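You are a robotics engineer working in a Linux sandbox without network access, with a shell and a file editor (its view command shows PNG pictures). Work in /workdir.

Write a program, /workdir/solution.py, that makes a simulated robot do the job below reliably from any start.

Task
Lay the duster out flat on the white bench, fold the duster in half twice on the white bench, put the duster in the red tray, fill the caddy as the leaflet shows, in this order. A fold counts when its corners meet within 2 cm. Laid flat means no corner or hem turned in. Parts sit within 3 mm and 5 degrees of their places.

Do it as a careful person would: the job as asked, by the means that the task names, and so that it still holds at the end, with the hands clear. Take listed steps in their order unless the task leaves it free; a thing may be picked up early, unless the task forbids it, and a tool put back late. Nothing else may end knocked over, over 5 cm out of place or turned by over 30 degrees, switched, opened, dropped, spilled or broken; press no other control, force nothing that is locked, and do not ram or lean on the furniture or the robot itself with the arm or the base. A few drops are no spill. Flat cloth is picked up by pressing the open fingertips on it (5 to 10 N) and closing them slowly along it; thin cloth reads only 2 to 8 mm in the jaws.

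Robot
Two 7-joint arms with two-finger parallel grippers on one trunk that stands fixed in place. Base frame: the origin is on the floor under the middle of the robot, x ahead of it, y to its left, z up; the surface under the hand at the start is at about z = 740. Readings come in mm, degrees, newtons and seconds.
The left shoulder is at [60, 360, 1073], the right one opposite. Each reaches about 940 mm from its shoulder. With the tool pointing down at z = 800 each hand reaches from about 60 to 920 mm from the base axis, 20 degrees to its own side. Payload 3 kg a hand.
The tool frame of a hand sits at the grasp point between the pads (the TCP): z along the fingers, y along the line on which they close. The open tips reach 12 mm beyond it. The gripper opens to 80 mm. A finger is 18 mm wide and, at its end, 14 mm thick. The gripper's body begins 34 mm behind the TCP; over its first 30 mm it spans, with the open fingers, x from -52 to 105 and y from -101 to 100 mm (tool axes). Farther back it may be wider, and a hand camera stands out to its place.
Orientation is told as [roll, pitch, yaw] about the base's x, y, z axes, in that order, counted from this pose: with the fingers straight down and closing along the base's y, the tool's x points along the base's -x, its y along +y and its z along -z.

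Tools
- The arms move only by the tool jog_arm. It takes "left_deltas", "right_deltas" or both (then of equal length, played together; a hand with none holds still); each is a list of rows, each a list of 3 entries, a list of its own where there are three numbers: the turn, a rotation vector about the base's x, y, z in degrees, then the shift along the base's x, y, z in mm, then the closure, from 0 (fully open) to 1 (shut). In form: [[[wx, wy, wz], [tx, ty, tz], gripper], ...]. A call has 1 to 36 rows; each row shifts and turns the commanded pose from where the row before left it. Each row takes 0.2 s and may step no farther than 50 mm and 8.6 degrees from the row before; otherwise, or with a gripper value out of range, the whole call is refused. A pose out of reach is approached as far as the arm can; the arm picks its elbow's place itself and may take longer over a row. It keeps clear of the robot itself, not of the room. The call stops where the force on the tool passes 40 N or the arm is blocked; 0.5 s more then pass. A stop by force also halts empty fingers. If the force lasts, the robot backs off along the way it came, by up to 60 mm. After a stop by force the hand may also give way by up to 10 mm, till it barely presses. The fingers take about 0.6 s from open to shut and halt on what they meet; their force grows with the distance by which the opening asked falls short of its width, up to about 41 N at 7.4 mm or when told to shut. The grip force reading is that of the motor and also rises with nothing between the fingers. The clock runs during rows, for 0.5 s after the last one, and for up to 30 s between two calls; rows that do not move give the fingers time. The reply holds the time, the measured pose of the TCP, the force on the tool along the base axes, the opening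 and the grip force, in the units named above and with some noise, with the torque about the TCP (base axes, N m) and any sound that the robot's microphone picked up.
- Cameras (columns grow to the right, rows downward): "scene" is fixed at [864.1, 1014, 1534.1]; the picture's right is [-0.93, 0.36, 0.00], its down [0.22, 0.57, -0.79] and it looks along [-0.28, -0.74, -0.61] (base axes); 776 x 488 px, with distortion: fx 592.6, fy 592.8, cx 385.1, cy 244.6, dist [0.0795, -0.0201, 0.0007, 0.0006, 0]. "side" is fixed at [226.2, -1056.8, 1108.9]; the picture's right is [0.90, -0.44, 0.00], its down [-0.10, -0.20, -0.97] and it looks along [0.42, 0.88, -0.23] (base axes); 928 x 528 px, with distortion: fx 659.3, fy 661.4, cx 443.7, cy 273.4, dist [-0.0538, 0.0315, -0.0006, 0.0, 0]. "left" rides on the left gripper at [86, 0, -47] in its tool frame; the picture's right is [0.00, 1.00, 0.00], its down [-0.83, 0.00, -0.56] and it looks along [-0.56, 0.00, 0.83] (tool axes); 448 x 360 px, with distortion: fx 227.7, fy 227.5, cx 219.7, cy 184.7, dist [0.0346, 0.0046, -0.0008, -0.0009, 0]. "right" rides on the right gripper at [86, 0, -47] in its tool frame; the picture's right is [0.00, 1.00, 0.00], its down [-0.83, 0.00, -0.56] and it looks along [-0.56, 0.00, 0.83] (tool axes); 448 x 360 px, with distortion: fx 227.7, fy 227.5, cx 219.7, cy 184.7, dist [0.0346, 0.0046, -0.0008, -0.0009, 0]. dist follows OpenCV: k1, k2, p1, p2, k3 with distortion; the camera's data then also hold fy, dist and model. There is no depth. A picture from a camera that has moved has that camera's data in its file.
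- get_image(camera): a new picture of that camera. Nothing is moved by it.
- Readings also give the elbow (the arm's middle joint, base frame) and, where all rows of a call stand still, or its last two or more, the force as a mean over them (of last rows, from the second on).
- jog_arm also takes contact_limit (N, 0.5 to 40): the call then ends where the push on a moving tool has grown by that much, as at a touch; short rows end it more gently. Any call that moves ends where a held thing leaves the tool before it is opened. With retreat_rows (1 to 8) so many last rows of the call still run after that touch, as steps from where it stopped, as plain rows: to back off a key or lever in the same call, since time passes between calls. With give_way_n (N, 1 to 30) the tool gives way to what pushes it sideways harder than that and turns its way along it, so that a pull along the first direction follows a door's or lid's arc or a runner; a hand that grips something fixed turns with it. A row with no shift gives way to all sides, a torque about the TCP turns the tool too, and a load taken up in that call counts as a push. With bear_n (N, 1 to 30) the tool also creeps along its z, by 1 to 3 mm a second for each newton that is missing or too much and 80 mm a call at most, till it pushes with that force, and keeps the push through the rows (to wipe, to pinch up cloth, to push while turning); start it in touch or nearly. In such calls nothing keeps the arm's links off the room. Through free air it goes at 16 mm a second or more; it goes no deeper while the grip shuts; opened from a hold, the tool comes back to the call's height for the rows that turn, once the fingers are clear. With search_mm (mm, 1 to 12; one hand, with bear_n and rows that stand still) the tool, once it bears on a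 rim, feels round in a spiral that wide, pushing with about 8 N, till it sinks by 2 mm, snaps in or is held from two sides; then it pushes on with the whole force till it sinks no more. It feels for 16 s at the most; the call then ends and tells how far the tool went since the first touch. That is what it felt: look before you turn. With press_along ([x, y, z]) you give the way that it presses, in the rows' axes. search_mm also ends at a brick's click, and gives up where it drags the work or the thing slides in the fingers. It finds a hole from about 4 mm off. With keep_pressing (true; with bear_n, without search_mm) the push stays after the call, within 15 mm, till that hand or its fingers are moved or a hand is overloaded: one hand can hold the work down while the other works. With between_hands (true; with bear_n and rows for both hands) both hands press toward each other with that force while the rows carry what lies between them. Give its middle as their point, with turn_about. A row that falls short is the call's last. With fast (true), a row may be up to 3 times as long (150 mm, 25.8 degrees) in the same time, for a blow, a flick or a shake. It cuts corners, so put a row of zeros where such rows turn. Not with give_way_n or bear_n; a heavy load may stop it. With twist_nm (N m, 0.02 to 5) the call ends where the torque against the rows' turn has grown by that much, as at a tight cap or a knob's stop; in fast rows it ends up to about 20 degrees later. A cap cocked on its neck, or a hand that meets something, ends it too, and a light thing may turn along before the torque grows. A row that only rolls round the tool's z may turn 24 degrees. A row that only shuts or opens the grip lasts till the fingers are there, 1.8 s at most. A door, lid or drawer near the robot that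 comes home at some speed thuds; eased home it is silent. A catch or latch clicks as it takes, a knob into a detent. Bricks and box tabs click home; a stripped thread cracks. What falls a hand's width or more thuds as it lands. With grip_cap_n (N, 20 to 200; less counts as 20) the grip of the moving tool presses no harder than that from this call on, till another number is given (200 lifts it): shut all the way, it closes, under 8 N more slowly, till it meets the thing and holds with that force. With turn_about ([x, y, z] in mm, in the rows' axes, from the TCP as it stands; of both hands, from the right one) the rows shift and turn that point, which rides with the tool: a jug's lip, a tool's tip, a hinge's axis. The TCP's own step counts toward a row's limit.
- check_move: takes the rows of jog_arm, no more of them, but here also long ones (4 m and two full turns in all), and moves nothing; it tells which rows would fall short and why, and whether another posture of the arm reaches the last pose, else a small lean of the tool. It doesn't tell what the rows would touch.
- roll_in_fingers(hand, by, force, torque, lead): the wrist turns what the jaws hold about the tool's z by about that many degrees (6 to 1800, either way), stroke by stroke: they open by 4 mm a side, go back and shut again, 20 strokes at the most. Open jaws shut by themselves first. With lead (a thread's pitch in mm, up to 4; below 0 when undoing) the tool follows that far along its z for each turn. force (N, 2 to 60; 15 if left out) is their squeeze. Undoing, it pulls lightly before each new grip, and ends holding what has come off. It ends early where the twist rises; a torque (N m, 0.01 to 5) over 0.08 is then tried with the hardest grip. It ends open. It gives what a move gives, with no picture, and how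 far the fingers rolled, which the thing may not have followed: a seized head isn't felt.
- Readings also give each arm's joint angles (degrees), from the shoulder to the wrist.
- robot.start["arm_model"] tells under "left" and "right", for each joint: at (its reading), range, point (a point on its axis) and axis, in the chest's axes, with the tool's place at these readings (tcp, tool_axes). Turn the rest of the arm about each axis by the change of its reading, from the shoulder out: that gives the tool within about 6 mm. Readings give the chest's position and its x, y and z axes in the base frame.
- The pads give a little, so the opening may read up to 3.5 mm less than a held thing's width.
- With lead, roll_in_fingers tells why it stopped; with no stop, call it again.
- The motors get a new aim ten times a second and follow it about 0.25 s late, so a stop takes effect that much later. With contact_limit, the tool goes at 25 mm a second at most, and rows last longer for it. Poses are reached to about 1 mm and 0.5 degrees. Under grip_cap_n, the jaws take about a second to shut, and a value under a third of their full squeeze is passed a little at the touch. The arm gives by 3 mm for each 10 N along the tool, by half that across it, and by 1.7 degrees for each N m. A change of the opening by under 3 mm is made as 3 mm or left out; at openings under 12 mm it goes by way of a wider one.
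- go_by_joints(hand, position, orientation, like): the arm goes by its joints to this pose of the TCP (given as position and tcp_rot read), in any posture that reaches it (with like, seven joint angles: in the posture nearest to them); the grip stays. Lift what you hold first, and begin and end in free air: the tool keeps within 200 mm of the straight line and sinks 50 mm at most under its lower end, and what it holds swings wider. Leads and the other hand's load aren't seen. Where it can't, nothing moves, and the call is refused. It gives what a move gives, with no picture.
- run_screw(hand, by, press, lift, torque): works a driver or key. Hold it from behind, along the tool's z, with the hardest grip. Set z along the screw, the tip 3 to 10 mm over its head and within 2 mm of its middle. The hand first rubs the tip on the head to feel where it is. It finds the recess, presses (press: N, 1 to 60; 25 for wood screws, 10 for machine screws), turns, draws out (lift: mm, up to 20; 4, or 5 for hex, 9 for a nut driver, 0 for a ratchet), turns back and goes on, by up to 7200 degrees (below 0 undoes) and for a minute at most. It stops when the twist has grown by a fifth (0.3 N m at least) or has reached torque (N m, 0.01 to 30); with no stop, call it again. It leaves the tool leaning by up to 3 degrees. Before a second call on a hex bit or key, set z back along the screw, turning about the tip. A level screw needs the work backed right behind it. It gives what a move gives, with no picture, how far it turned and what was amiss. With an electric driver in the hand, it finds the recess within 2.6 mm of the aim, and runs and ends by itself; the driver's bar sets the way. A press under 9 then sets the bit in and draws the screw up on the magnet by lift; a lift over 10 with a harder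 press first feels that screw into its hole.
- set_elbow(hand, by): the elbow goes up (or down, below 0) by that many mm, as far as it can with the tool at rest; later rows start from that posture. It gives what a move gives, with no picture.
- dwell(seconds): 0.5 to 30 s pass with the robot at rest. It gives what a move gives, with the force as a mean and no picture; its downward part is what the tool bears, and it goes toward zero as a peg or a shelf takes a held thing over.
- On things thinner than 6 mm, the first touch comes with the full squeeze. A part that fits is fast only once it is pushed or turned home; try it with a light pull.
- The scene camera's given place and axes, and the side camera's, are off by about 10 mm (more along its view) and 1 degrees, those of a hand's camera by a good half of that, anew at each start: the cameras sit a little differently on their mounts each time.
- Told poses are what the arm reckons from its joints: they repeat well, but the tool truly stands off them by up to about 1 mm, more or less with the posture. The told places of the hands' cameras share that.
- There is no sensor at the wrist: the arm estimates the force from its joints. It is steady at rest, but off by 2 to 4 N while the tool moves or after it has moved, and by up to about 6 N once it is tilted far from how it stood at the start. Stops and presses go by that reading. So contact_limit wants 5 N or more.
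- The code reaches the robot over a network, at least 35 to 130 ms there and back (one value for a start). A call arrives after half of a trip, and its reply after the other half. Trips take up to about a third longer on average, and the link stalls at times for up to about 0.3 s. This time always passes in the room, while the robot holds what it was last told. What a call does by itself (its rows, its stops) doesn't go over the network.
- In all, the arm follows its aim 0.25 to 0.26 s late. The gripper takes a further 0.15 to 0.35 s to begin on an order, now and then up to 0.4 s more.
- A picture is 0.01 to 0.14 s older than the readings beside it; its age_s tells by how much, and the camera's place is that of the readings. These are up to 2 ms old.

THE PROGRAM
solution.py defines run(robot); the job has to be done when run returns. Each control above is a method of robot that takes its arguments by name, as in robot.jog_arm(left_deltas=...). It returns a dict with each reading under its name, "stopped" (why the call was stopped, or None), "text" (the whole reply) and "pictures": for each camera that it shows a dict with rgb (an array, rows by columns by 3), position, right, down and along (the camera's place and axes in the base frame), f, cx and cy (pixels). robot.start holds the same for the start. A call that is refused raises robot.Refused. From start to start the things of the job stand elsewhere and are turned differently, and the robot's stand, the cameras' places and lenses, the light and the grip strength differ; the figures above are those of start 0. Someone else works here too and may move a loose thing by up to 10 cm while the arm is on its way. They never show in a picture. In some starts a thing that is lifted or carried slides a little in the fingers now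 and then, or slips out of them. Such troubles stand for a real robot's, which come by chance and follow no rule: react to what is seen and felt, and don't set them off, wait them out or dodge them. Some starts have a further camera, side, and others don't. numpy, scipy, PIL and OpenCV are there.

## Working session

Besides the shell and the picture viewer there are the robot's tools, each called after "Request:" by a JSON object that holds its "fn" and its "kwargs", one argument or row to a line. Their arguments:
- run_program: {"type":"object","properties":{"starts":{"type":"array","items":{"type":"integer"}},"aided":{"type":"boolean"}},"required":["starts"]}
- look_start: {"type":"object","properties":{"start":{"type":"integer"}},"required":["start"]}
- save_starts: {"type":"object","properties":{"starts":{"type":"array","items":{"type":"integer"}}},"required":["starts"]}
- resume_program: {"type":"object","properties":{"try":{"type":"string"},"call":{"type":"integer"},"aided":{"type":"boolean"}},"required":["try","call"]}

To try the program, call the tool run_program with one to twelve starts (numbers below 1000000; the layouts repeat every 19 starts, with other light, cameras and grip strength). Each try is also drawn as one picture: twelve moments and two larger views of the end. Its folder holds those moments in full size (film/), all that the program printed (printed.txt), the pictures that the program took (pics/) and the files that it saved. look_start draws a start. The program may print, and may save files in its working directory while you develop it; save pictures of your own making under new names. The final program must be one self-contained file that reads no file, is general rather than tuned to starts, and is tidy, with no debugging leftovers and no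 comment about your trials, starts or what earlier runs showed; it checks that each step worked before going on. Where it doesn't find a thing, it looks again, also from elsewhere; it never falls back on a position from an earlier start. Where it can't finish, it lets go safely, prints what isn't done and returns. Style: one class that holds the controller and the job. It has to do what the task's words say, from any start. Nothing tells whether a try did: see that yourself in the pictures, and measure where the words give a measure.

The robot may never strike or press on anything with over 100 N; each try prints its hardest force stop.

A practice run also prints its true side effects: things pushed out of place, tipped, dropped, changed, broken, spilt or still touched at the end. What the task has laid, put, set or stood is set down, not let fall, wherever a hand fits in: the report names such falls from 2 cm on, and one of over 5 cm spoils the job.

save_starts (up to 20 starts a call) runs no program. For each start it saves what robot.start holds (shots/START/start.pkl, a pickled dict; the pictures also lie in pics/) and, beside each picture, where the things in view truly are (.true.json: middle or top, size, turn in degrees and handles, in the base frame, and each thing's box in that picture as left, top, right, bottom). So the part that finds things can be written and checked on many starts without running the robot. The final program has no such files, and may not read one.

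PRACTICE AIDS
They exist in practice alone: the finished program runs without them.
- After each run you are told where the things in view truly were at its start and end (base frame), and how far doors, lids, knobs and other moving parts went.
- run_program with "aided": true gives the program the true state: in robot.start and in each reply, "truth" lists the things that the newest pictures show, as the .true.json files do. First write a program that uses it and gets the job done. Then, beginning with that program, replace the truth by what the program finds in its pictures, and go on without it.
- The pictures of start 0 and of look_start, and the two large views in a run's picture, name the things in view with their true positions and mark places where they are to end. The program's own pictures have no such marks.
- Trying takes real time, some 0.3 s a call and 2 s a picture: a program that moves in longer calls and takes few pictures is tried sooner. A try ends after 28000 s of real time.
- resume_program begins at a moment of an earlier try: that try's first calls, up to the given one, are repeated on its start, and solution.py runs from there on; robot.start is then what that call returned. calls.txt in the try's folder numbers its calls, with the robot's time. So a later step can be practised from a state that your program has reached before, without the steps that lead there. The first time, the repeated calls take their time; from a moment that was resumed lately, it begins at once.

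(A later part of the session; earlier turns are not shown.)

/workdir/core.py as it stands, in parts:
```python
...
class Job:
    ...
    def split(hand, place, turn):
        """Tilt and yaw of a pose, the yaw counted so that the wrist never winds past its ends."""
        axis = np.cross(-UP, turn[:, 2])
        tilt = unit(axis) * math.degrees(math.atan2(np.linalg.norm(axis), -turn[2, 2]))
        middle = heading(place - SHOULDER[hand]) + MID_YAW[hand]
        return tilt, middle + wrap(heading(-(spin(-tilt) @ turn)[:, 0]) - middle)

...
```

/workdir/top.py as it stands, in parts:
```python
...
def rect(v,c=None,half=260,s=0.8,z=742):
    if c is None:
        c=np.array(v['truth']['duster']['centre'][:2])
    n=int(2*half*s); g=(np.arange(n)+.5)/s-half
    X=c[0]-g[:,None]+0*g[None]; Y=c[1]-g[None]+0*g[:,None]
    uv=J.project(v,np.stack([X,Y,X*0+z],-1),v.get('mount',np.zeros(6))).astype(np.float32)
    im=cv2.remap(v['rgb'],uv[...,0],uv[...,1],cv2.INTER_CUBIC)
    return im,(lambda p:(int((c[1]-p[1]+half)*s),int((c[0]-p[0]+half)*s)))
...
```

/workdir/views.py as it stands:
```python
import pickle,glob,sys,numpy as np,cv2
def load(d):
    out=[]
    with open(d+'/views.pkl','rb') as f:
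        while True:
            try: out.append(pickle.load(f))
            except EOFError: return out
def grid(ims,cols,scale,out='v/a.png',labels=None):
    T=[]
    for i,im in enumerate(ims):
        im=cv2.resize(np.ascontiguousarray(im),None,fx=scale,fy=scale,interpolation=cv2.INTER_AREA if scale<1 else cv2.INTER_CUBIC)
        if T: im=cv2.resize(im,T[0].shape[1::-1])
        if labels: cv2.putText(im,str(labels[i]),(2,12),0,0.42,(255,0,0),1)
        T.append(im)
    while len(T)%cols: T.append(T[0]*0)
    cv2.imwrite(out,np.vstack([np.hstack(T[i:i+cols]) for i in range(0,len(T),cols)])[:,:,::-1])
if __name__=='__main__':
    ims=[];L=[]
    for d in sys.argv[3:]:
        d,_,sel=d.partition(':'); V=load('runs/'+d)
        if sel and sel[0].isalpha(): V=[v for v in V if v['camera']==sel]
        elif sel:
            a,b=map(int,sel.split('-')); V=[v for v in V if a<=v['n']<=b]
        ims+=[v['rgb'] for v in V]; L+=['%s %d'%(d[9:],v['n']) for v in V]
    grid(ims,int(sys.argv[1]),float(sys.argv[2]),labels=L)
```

View /workdir/v/b.png

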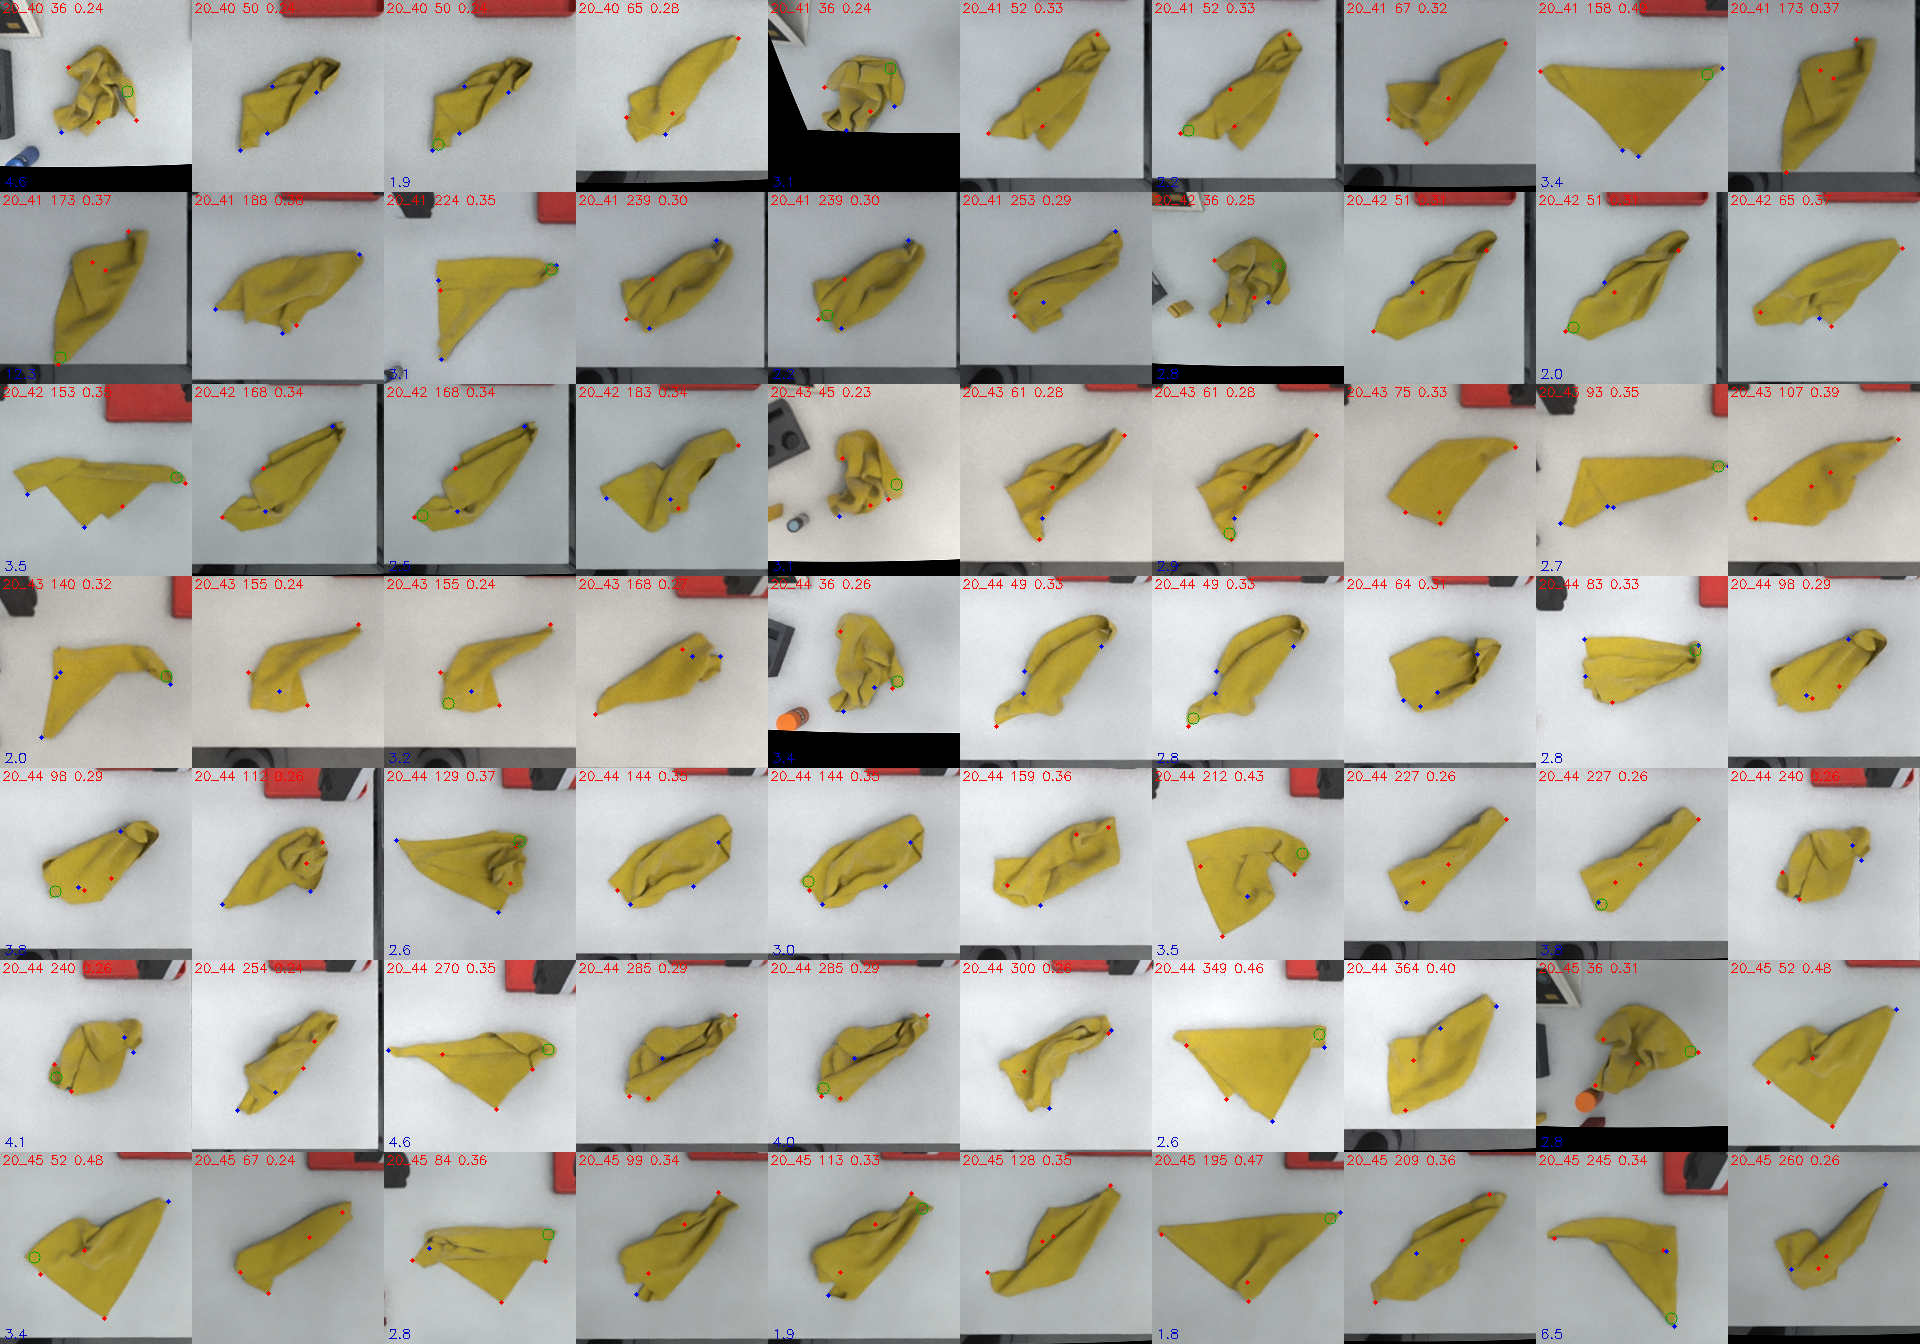

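```bash
cd /workdir && grep -h -A1 "TRUE" runs/020_start48/log.txt runs/020_start55/log.txt runs/020_start41/log.txt runs/020_start47/log.txt| grep -A1 "open 0.9[7-9]\|open 1" | cut -c1-170 | grep -v "^--" | head -60; python3 top.py 4 1.0 020_start48:176,191,256,271,355 020_start55:127,210,292 020_start41:374,407 020_start47:152,345
```

```text
[160 321.7|1202] TRUE [[438, -66, 744], [432, -393, 757], [755, -411, 746], [753, -90, 766]] top 766.0 open 0.99
[160 321.7|1202] sheet [[425, -402], [756, -411], [771, -88], [437, -65]] [331. 324. 334. 337.] stray 6.0 cut 8.2
[176 352.7|1318] TRUE [[764, -69, 749], [758, -375, 742], [436, -406, 741], [431, -71, 742]] top 756.0 open 0.98
[176 352.7|1318] sheet [[763, -68], [432, -72], [434, -406], [770, -394]] [332. 334. 336. 326.] stray 11.6 cut 14.2
[191 384.5|1434] TRUE [[751, -85, 741], [752, -392, 741], [430, -413, 741], [432, -77, 742]] top 756.0 open 0.99
[191 384.5|1434] sheet [[753, -84], [431, -78], [426, -413], [766, -408]] [322. 334. 339. 324.] stray 9.1 cut 12.5
[208 420.4|1541] TRUE [[437, -75, 743], [444, -393, 753], [757, -411, 760], [753, -86, 762]] top 762.0 open 0.98
[208 420.4|1541] sheet [[434, -410], [767, -412], [768, -88], [436, -76]] [334. 324. 332. 334.] stray 8.9 cut 13.2
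[223 454.9|1655] TRUE [[747, -89, 741], [453, -77, 754], [414, -401, 744], [743, -400, 760]] top 760.0 open 0.97
[223 454.9|1655] sheet [[411, -401], [747, -409], [756, -87], [434, -66]] [336. 322. 323. 335.] stray 8.4 cut 11.9
[256 527.7|1892] TRUE [[431, -405, 743], [426, -91, 741], [750, -51, 741], [767, -382, 741]] top 756.0 open 1.0
[256 527.7|1892] sheet [[752, -50], [417, -72], [432, -403], [763, -385]] [336. 331. 332. 335.] stray 10.0 cut 12.9
[271 557.8|1989] TRUE [[772, -415, 752], [752, -106, 749], [431, -90, 748], [442, -424, 746]] top 754.0 open 0.99
[271 557.8|1989] sheet [[430, -89], [443, -424], [774, -410], [763, -81]] [335. 332. 329. 333.] stray 10.9 cut 14.4
[338 710.3|2469] TRUE [[758, -84, 749], [757, -390, 743], [436, -426, 741], [433, -92, 746]] top 757.0 open 0.99
[338 710.3|2469] sheet [[759, -86], [431, -91], [433, -425], [770, -409]] [328. 335. 337. 323.] stray 11.6 cut 13.2
[354 741.5|2576] TRUE [[435, -86, 741], [453, -399, 753], [750, -413, 757], [761, -89, 747]] top 757.0 open 0.98
[354 741.5|2576] sheet [[432, -86], [442, -420], [766, -410], [769, -88]] [334. 324. 322. 337.] stray 10.5 cut 15.4
[390 816.2|2798] TRUE [[436, -83, 741], [454, -392, 751], [746, -412, 759], [762, -86, 742]] top 759.0 open 0.97
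[390 816.2|2798] sheet [[434, -83], [441, -416], [768, -410], [772, -85]] [333. 328. 325. 338.] stray 11.8 cut 14.0
[427 886.9|3020] TRUE [[440, -75, 741], [449, -384, 751], [741, -413, 758], [764, -87, 743]] top 758.0 open 0.98
[427 886.9|3020] sheet [[435, -408], [763, -413], [774, -87], [437, -75]] [328. 325. 337. 332.] stray 11.7 cut 15.1
[444 927.3|3131] TRUE [[757, -85, 741], [461, -92, 751], [435, -405, 757], [736, -398, 747]] top 757.0 open 0.97
[444 927.3|3131] sheet [[430, -412], [756, -397], [762, -83], [433, -77]] [327. 314. 329. 335.] stray 13.7 cut 17.7
[127 241.7|1014] TRUE [[341, -479, 741], [650, -460, 761], [666, -138, 741], [333, -146, 741]] top 761.0 open 0.99
[127 241.7|1014] sheet [[334, -144], [340, -480], [672, -463], [666, -138]] [335. 332. 325. 332.] stray 11.7 cut 13.7
[144 275.2|1120] TRUE [[659, -457, 748], [339, -453, 741], [342, -117, 748], [657, -136, 758]] top 758.0 open 0.97
[144 275.2|1120] sheet [[336, -453], [657, -449], [673, -134], [337, -114]] [321. 315. 336. 339.] stray 7.8 cut 9.9
[210 406.9|1537] TRUE [[668, -467, 748], [339, -464, 741], [341, -126, 741], [657, -138, 759]] top 759.0 open 0.98
[210 406.9|1537] sheet [[337, -463], [668, -464], [675, -136], [340, -125]] [332. 328. 335. 338.] stray 8.8 cut 12.2
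[243 471.4|1749] TRUE [[678, -442, 746], [361, -429, 741], [341, -110, 741], [652, -117, 756]] top 757.0 open 0.98
[243 471.4|1749] sheet [[339, -110], [343, -447], [678, -442], [672, -115]] [337. 335. 327. 333.] stray 10.5 cut 15.2
[293 576.3|2077] TRUE [[337, -470, 743], [357, -153, 741], [665, -137, 741], [649, -447, 753]] top 753.0 open 0.98
[293 576.3|2077] sheet [[337, -133], [333, -468], [657, -464], [666, -136]] [335. 324. 328. 329.] stray 11.5 cut 17.0
[408 806.4|2784] TRUE [[675, -445, 746], [644, -133, 747], [335, -113, 741], [346, -435, 741]] top 755.0 open 0.97
[408 806.4|2784] sheet [[665, -114], [337, -114], [342, -445], [677, -444]] [328. 332. 335. 330.] stray 9.0 cut 12.2
[457 901.0|3074] TRUE [[676, -445, 744], [654, -133, 752], [351, -101, 741], [344, -426, 741]] top 755.0 open 0.97
[457 901.0|3074] sheet [[343, -438], [676, -446], [674, -116], [351, -102]] [334. 330. 323. 336.] stray 8.1 cut 10.9
[473 931.8|3169] TRUE [[328, -461, 743], [359, -146, 741], [661, -134, 760], [648, -448, 749]] top 760.0 open 0.97
[473 931.8|3169] sheet [[326, -459], [658, -463], [665, -134], [340, -126]] [332. 329. 325. 333.] stray 12.5 cut 17.3
[508 1000.1|3378] TRUE [[678, -440, 747], [655, -127, 752], [352, -99, 741], [351, -422, 741]] top 754.0 open 0.98
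[508 1000.1|3378] sheet [[343, -434], [678, -442], [673, -111], [353, -100]] [335. 331. 320. 334.] stray 7.4 cut 11.2
[525 1035.3|3485] TRUE [[343, -466, 744], [364, -150, 741], [668, -128, 750], [646, -443, 752]] top 754.0 open 0.97
[527 1037.7|3490] see_tray [ 818. -493.] [244. 247.] 89
[104 191.2| 792] TRUE [[383, -475, 746], [390, -143, 741], [717, -145, 754], [704, -476, 759]] top 759.0 open 0.99
[104 191.2| 792] sheet [[379, -474], [709, -476], [720, -150], [390, -144]] [330. 326. 331. 330.] stray 3.7 cut 5.4
[374 768.2|2941] TRUE [[372, -471, 741], [692, -459, 749], [707, -146, 759], [387, -136, 741]] top 759.0 open 0.99
[374 768.2|2941] sheet [[370, -469], [702, -477], [718, -152], [386, -134]] [331. 326. 332. 336.] stray 10.5 cut 14.6
[389 801.2|3044] TRUE [[378, -130, 741], [395, -453, 749], [703, -460, 754], [693, -143, 741]] top 758.0 open 0.97
[389 801.2|3044] sheet [[378, -466], [705, -463], [704, -143], [378, -131]] [327. 320. 326. 334.] stray 9.9 cut 14.6
[407 842.0|3165] TRUE [[700, -160, 742], [398, -170, 749], [386, -483, 750], [708, -478, 741]] top 757.0 open 0.97
[407 842.0|3165] sheet [[382, -485], [717, -490], [703, -157], [385, -158]] [335. 334. 319. 328.] stray 9.2 cut 13.9
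[424 873.9|3269] TRUE [[691, -146, 741], [393, -161, 749], [383, -479, 748], [703, -459, 741]] top 758.0 open 0.97
[424 873.9|3269] sheet [[694, -152], [378, -150], [377, -481], [715, -473]] [315. 332. 338. 322.] stray 9.7 cut 14.0
[440 905.0|3377] TRUE [[385, -128, 749], [710, -147, 746], [718, -460, 742], [394, -456, 756]] top 758.0 open 0.98
[440 905.0|3377] sheet [[383, -464], [713, -461], [715, -135], [383, -131]] [330. 326. 331. 334.] stray 7.6 cut 10.2
[456 943.1|3502] TRUE [[699, -151, 743], [691, -480, 743], [382, -484, 741], [389, -159, 758]] top 760.0 open 0.97
[456 943.1|3502] sheet [[378, -153], [381, -482], [705, -482], [702, -149]] [330. 325. 333. 323.] stray 10.0 cut 10.2
[137 257.4|1081] TRUE [[341, -79, 741], [673, -75, 741], [673, -402, 756], [356, -402, 760]] top 760.0 open 0.98
[137 257.4|1081] sheet [[339, -76], [346, -409], [678, -404], [671, -72]] [333. 332. 332. 332.] stray 7.3 cut 8.6
```

View /workdir/v/a.png

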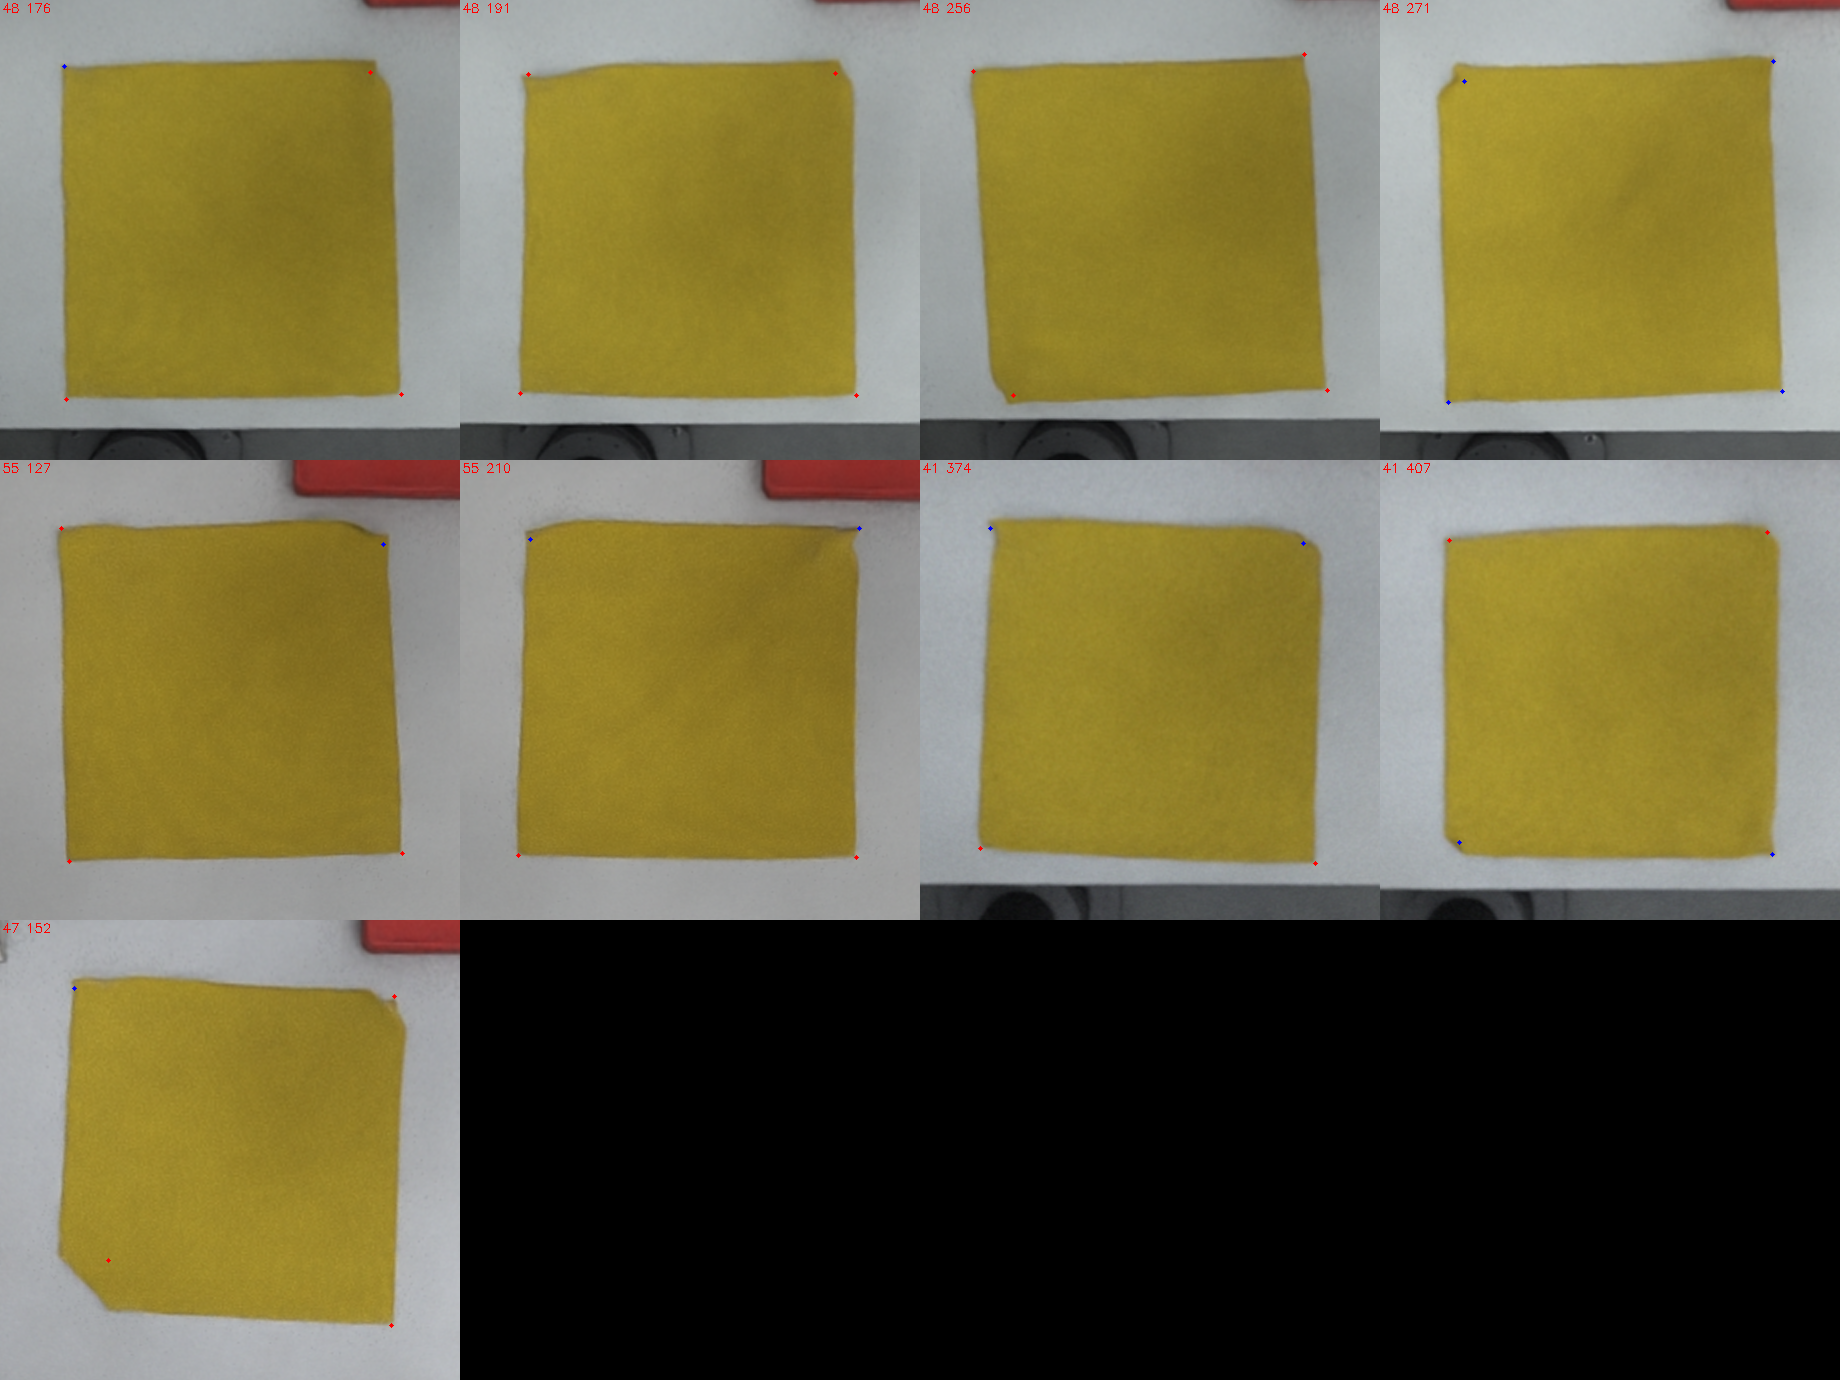

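```bash
cd /workdir && cat > kink.py <<'EOF'
import sys,re,glob,ast,numpy as np,collections
from views import load
rows=[]
for d in sorted(sum((glob.glob('runs/'+g) for g in sys.argv[1].split(',')),[])):
    try: lines=[l for l in open(d+'/log.txt') if l[0]=='[']
    except Exception: continue
    hold=None;cnt=0
    for i,l in enumerate(lines):
        m=l[l.find('] ')+2:]
        if m.startswith('DO'):
            e=ast.literal_eval(m[m.find('[('):m.find('] lean')+1]); kind=m.split()[1]
            e=e if 25<np.degrees(np.arctan2(e[0][0][1]-e[1][0][1],e[0][0][0]-e[1][0][0]))%360<205 else e[::-1]
            hold=(kind,e)
        if m.startswith('wiped') or m.startswith('draw_out') or m.startswith('set_down'): hold=None
        if m.startswith('pinched'):
            w=[float(x) for x in re.findall(r': ([\d.]+)',m)]
            if 0.0 in w:
                if hold and hold[0]=='hem':
                    for k in range(2): rows.append((d,cnt,hold[1][k][1],hold[1][k][2],w[k],-1 if w[k]==0 else -2,0,0,0))
                hold=None
        if m.startswith('TRUE'):
            C=np.array(ast.literal_eval(m[5:m.find(' top')]),float); op=float(m.split()[-1]); nx=lines[i+1] if i+1<len(lines) else ''
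            if hold and hold[0] in('hem',) and 'sheet' in nx:
                cnt+=1
                B=np.array(ast.literal_eval(nx[nx.find('[['):nx.find(']]')+2]),float)
                far=B[np.argsort(-B[:,0])[:2]]; far=far[np.argsort(-far[:,1])]
                near=B[np.argsort(B[:,0])[:2]]; near=near[np.argsort(-near[:,1])]
                for k in range(2):
                    u=(far[k]-near[k]); u/=np.linalg.norm(u); v=near[1-k]-near[k]; v/=np.linalg.norm(v)
                    ideal=near[k]+u*333; c=C[np.argmin(np.linalg.norm(C[:,:2]-ideal,axis=1))]
                    rows.append((d,cnt,hold[1][k][1],hold[1][k][2],w[k],op,(ideal-c[:2])@u,(c[:2]-ideal)@v,c[2]-741))
            hold=None
G=collections.defaultdict(list)
for r in rows: G[eval(sys.argv[2])].append(r)
for k in sorted(G):
    a=np.array([r[4:] for r in G[k]]); ok=a[a[:,1]>0]; op=ok[ok[:,2]<35]
    if len(op): print(k,'n',len(a),'miss',(a[:,1]==-1).sum(),'strip',(ok[:,2]>=35).sum(),'of',len(ok),'back %.1f in %.1f up %.1f'%tuple(op[:,2:].mean(0)),'3d med %.0f p80 %.0f'%tuple(np.percentile(np.linalg.norm(op[:,2:],axis=1),[50,80])),'w %.1f'%ok[:,0].mean())
EOF
python3 kink.py '016_*' 'r[2:4]'; echo; python3 kink.py '016_*' 'r[2]'; echo; python3 kink.py '016_*' 'r[3]'; echo; python3 kink.py '020_*' 'min(r[1],12)//2';echo; python3 kink.py '016_*' 'min(r[1],12)//2'; echo;  python3 kink.py '016_*,020_*' 'r[4]<2.15'
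```

```text
(11.0, -6.0) n 25 miss 13 strip 0 of 7 back 0.8 in 1.5 up 3.4 3d med 4 p80 12 w 1.9
(11.0, 2.0) n 14 miss 5 strip 2 of 6 back 22.1 in 20.0 up 15.5 3d med 37 p80 44 w 2.0
(11.0, 10.0) n 25 miss 1 strip 6 of 20 back 7.2 in 1.9 up 9.9 3d med 13 p80 20 w 2.3
(18.0, -6.0) n 26 miss 9 strip 0 of 10 back 6.9 in 6.0 up 8.1 3d med 12 p80 20 w 1.9
(18.0, 2.0) n 15 miss 7 strip 2 of 4 back 11.5 in -0.6 up 18.5 3d med 22 p80 22 w 2.0
(18.0, 10.0) n 21 miss 0 strip 4 of 14 back 4.2 in 3.8 up 8.3 3d med 14 p80 16 w 2.4
(28.0, -6.0) n 17 miss 11 strip 0 of 3 back 14.7 in 14.3 up 15.7 3d med 29 p80 37 w 2.4
(28.0, 2.0) n 19 miss 5 strip 4 of 13 back 6.5 in 5.8 up 7.9 3d med 12 p80 18 w 2.2
(28.0, 10.0) n 24 miss 0 strip 2 of 15 back 7.9 in 5.7 up 7.2 3d med 11 p80 21 w 3.2

11.0 n 64 miss 19 strip 8 of 33 back 7.8 in 4.7 up 9.0 3d med 13 p80 25 w 2.2
18.0 n 62 miss 16 strip 6 of 28 back 6.1 in 4.4 up 9.1 3d med 14 p80 20 w 2.2
28.0 n 60 miss 16 strip 6 of 31 back 8.2 in 6.8 up 8.4 3d med 13 p80 23 w 2.7

-6.0 n 68 miss 33 strip 0 of 20 back 6.0 in 5.6 up 7.6 3d med 12 p80 20 w 2.0
2.0 n 48 miss 17 strip 8 of 23 back 11.3 in 8.8 up 11.3 3d med 20 p80 35 w 2.1
10.0 n 70 miss 1 strip 12 of 49 back 6.6 in 3.7 up 8.5 3d med 13 p80 19 w 2.6

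0 n 24 miss 3 strip 9 of 18 back 13.7 in 6.2 up 9.6 3d med 25 p80 32 w 2.8
1 n 34 miss 0 strip 13 of 34 back 9.0 in 2.0 up 9.5 3d med 17 p80 27 w 3.1
2 n 30 miss 1 strip 13 of 28 back 11.1 in 3.8 up 10.4 3d med 20 p80 24 w 3.1
3 n 24 miss 0 strip 12 of 24 back 10.7 in 5.1 up 7.7 3d med 19 p80 24 w 2.9
4 n 22 miss 0 strip 13 of 22 back 12.7 in 5.9 up 9.3 3d med 21 p80 22 w 3.0
5 n 20 miss 0 strip 9 of 20 back 14.1 in 4.5 up 9.5 3d med 19 p80 30 w 2.7
6 n 80 miss 0 strip 51 of 80 back 15.7 in 2.7 up 11.7 3d med 22 p80 33 w 2.5

0 n 40 miss 14 strip 2 of 14 back 6.5 in 7.0 up 7.8 3d med 12 p80 18 w 2.1
1 n 48 miss 14 strip 6 of 24 back 7.3 in 5.4 up 6.2 3d med 12 p80 21 w 2.2
2 n 34 miss 7 strip 4 of 20 back 9.2 in 6.6 up 8.4 3d med 14 p80 25 w 2.2
3 n 26 miss 4 strip 1 of 18 back 5.5 in 3.0 up 9.5 3d med 13 p80 20 w 2.9
4 n 34 miss 12 strip 7 of 12 back 6.4 in 6.2 up 16.6 3d med 17 p80 23 w 2.3
5 n 4 miss 0 strip 0 of 4 back 12.9 in 3.1 up 12.8 3d med 19 p80 26 w 2.8

False n 291 miss 0 strip 128 of 264 back 12.1 in 3.6 up 10.3 3d med 19 p80 29 w 2.8
True n 129 miss 55 strip 12 of 54 back 5.5 in 6.8 up 7.2 3d med 10 p80 23 w 1.9
```

```bash
cd /workdir && cp -r src src_ctx6 && grep -h -B12 "FOLD1\|PACKET" runs/020_start4[036]/log.txt runs/019_start1/log.txt | grep "pinched\|FOLD1\|PACKET" | cut -c1-150; cat ed.py
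```

```text
[501 979.7|3407] pinched {'left': 2.6, 'right': 1.9}
[507 991.8|3462] FOLD1 [[4.0, 10.0, 7.0], [1.0, 0.0, 5.0]]
[258 515.0|2144] pinched {'left': 2.5, 'right': 2.4}
[264 527.0|2197] FOLD1 [[17.0, 13.0, 17.0], [-6.0, 2.0, 10.0]]
[274 540.3|2249] pinched {'right': 7.0}
[280 550.1|2302] PACKET spread 33 [[-13, -2, -2], [-4, -2, -7], [16, 0, 14], [1, 4, -4]]
[296 579.6|2367] pinched {'right': 4.5}
[302 592.5|2429] PACKET spread 23 [[-9, 0, -3], [0, -1, -6], [8, -2, 13], [2, 2, -3]]
[202 392.4|1488] pinched {'left': 7.0, 'right': 1.9}
[208 405.1|1536] FOLD1 [[5.0, 10.0, 2.0], [9.0, -2.0, 7.0]]
[216 416.8|1573] pinched {'right': 8.6}
[222 427.4|1621] PACKET spread 26 [[-5, -4, 14], [-5, -1, -12], [6, 2, -8], [3, 3, 6]]
[238 452.1|1665] PACKET spread 26 [[-5, -4, 14], [-5, -1, -12], [6, 2, -8], [3, 3, 6]]
[246 465.8|1716] pinched {'right': 3.5}
[252 476.2|1766] PACKET spread 39 [[-18, -20, 4], [2, 8, -6], [10, 6, -4], [5, 4, 5]]
[ 14 259.9|  54] pinched {'left': 2.7, 'right': 2.1}
[ 22 277.0| 113] FOLD1 [[-1.0, 0.0, 2.0], [5.0, -16.0, 5.0]]
def ed(f,*pairs):
    f='/workdir/src/'+f if not f.startswith('/') else f
    s=open(f).read()
    for a,b in zip(pairs[::2],pairs[1::2]):
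        assert s.count(a)==1,(s.count(a),a)
        s=s.replace(a,b)
    open(f,'w').write(s)
```

View /workdir/start0/pics/000_scene.png

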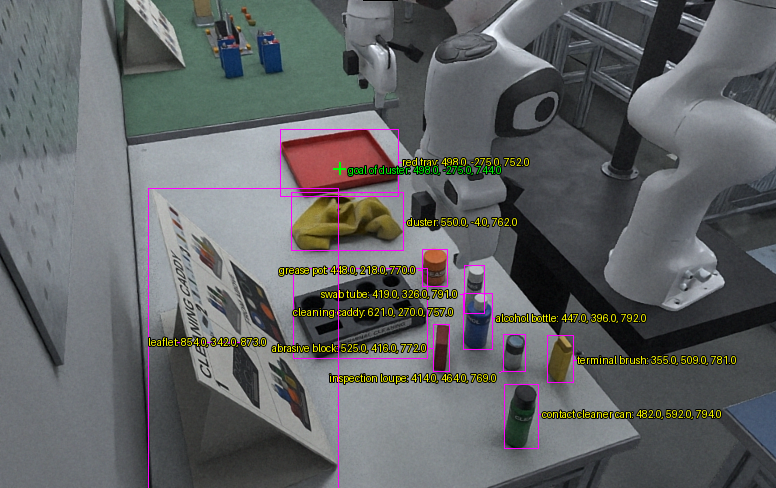

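```bash
cd /workdir && python3 - <<'EOF'
import numpy as np,cv2
from views import load,grid
from top import rect
V=[v for v in load('runs/020_start47') if 28<v['n']<40]
ims=[v['rgb'] for v in V]
for v in V[:2]:
    im,f=rect(v,c=np.array([800,-450]),half=220,s=0.8); ims.append(cv2.resize(im,(448,360)))
grid(ims,4,1.0,labels=[str(v['n']) for v in V]+['r','r'])
EOF
grep "tray\|zone" runs/020_start47/log.txt | head -8
```

```text
[  6   4.0|  16] see_tray [ 455. -372.] [238. 238.] 0
[  6   4.0|  16] tray [ 456.1 -372.     0.5] err [8.1 3.  0.5]
[ 21  22.5|  93] tray [ 4.492e+02 -3.765e+02 -1.000e-01] [0.7  0.82 0.94 0.98 0.81 0.92] [ -1.4  -2.8 -10.9  -0.1  -0.3   0.4] edges 259 -642
[ 21  22.5|  95] SURVEY edges 1 -2 {'tray': [1.2, -1.5], 'caddy': [-0.4, 0.5], 'loupe': [-0.3, 0.1], 'block': [-0.4, -0.5], 'pot': [-0.0, 0.8], 'bottle': [0.0, 0.1], 'brush': [-0.3, -0.5], 'can': [-0.4, -0.8], 'tube': [-0.8, -0.4]}
[ 21  22.5|  95] zone [ 501. -253.    0.] parking [ 819. -495.    0.]
[ 24  31.4| 113] see_tray [ 449. -377.] [244. 243.] 90
[ 24  31.4| 113] tray [ 4.489e+02 -3.764e+02 -1.000e-01] err [ 0.9 -1.4 -0.1]
[ 33  44.6| 170] see_tray [ 818. -497.] [244. 247.] 90
```

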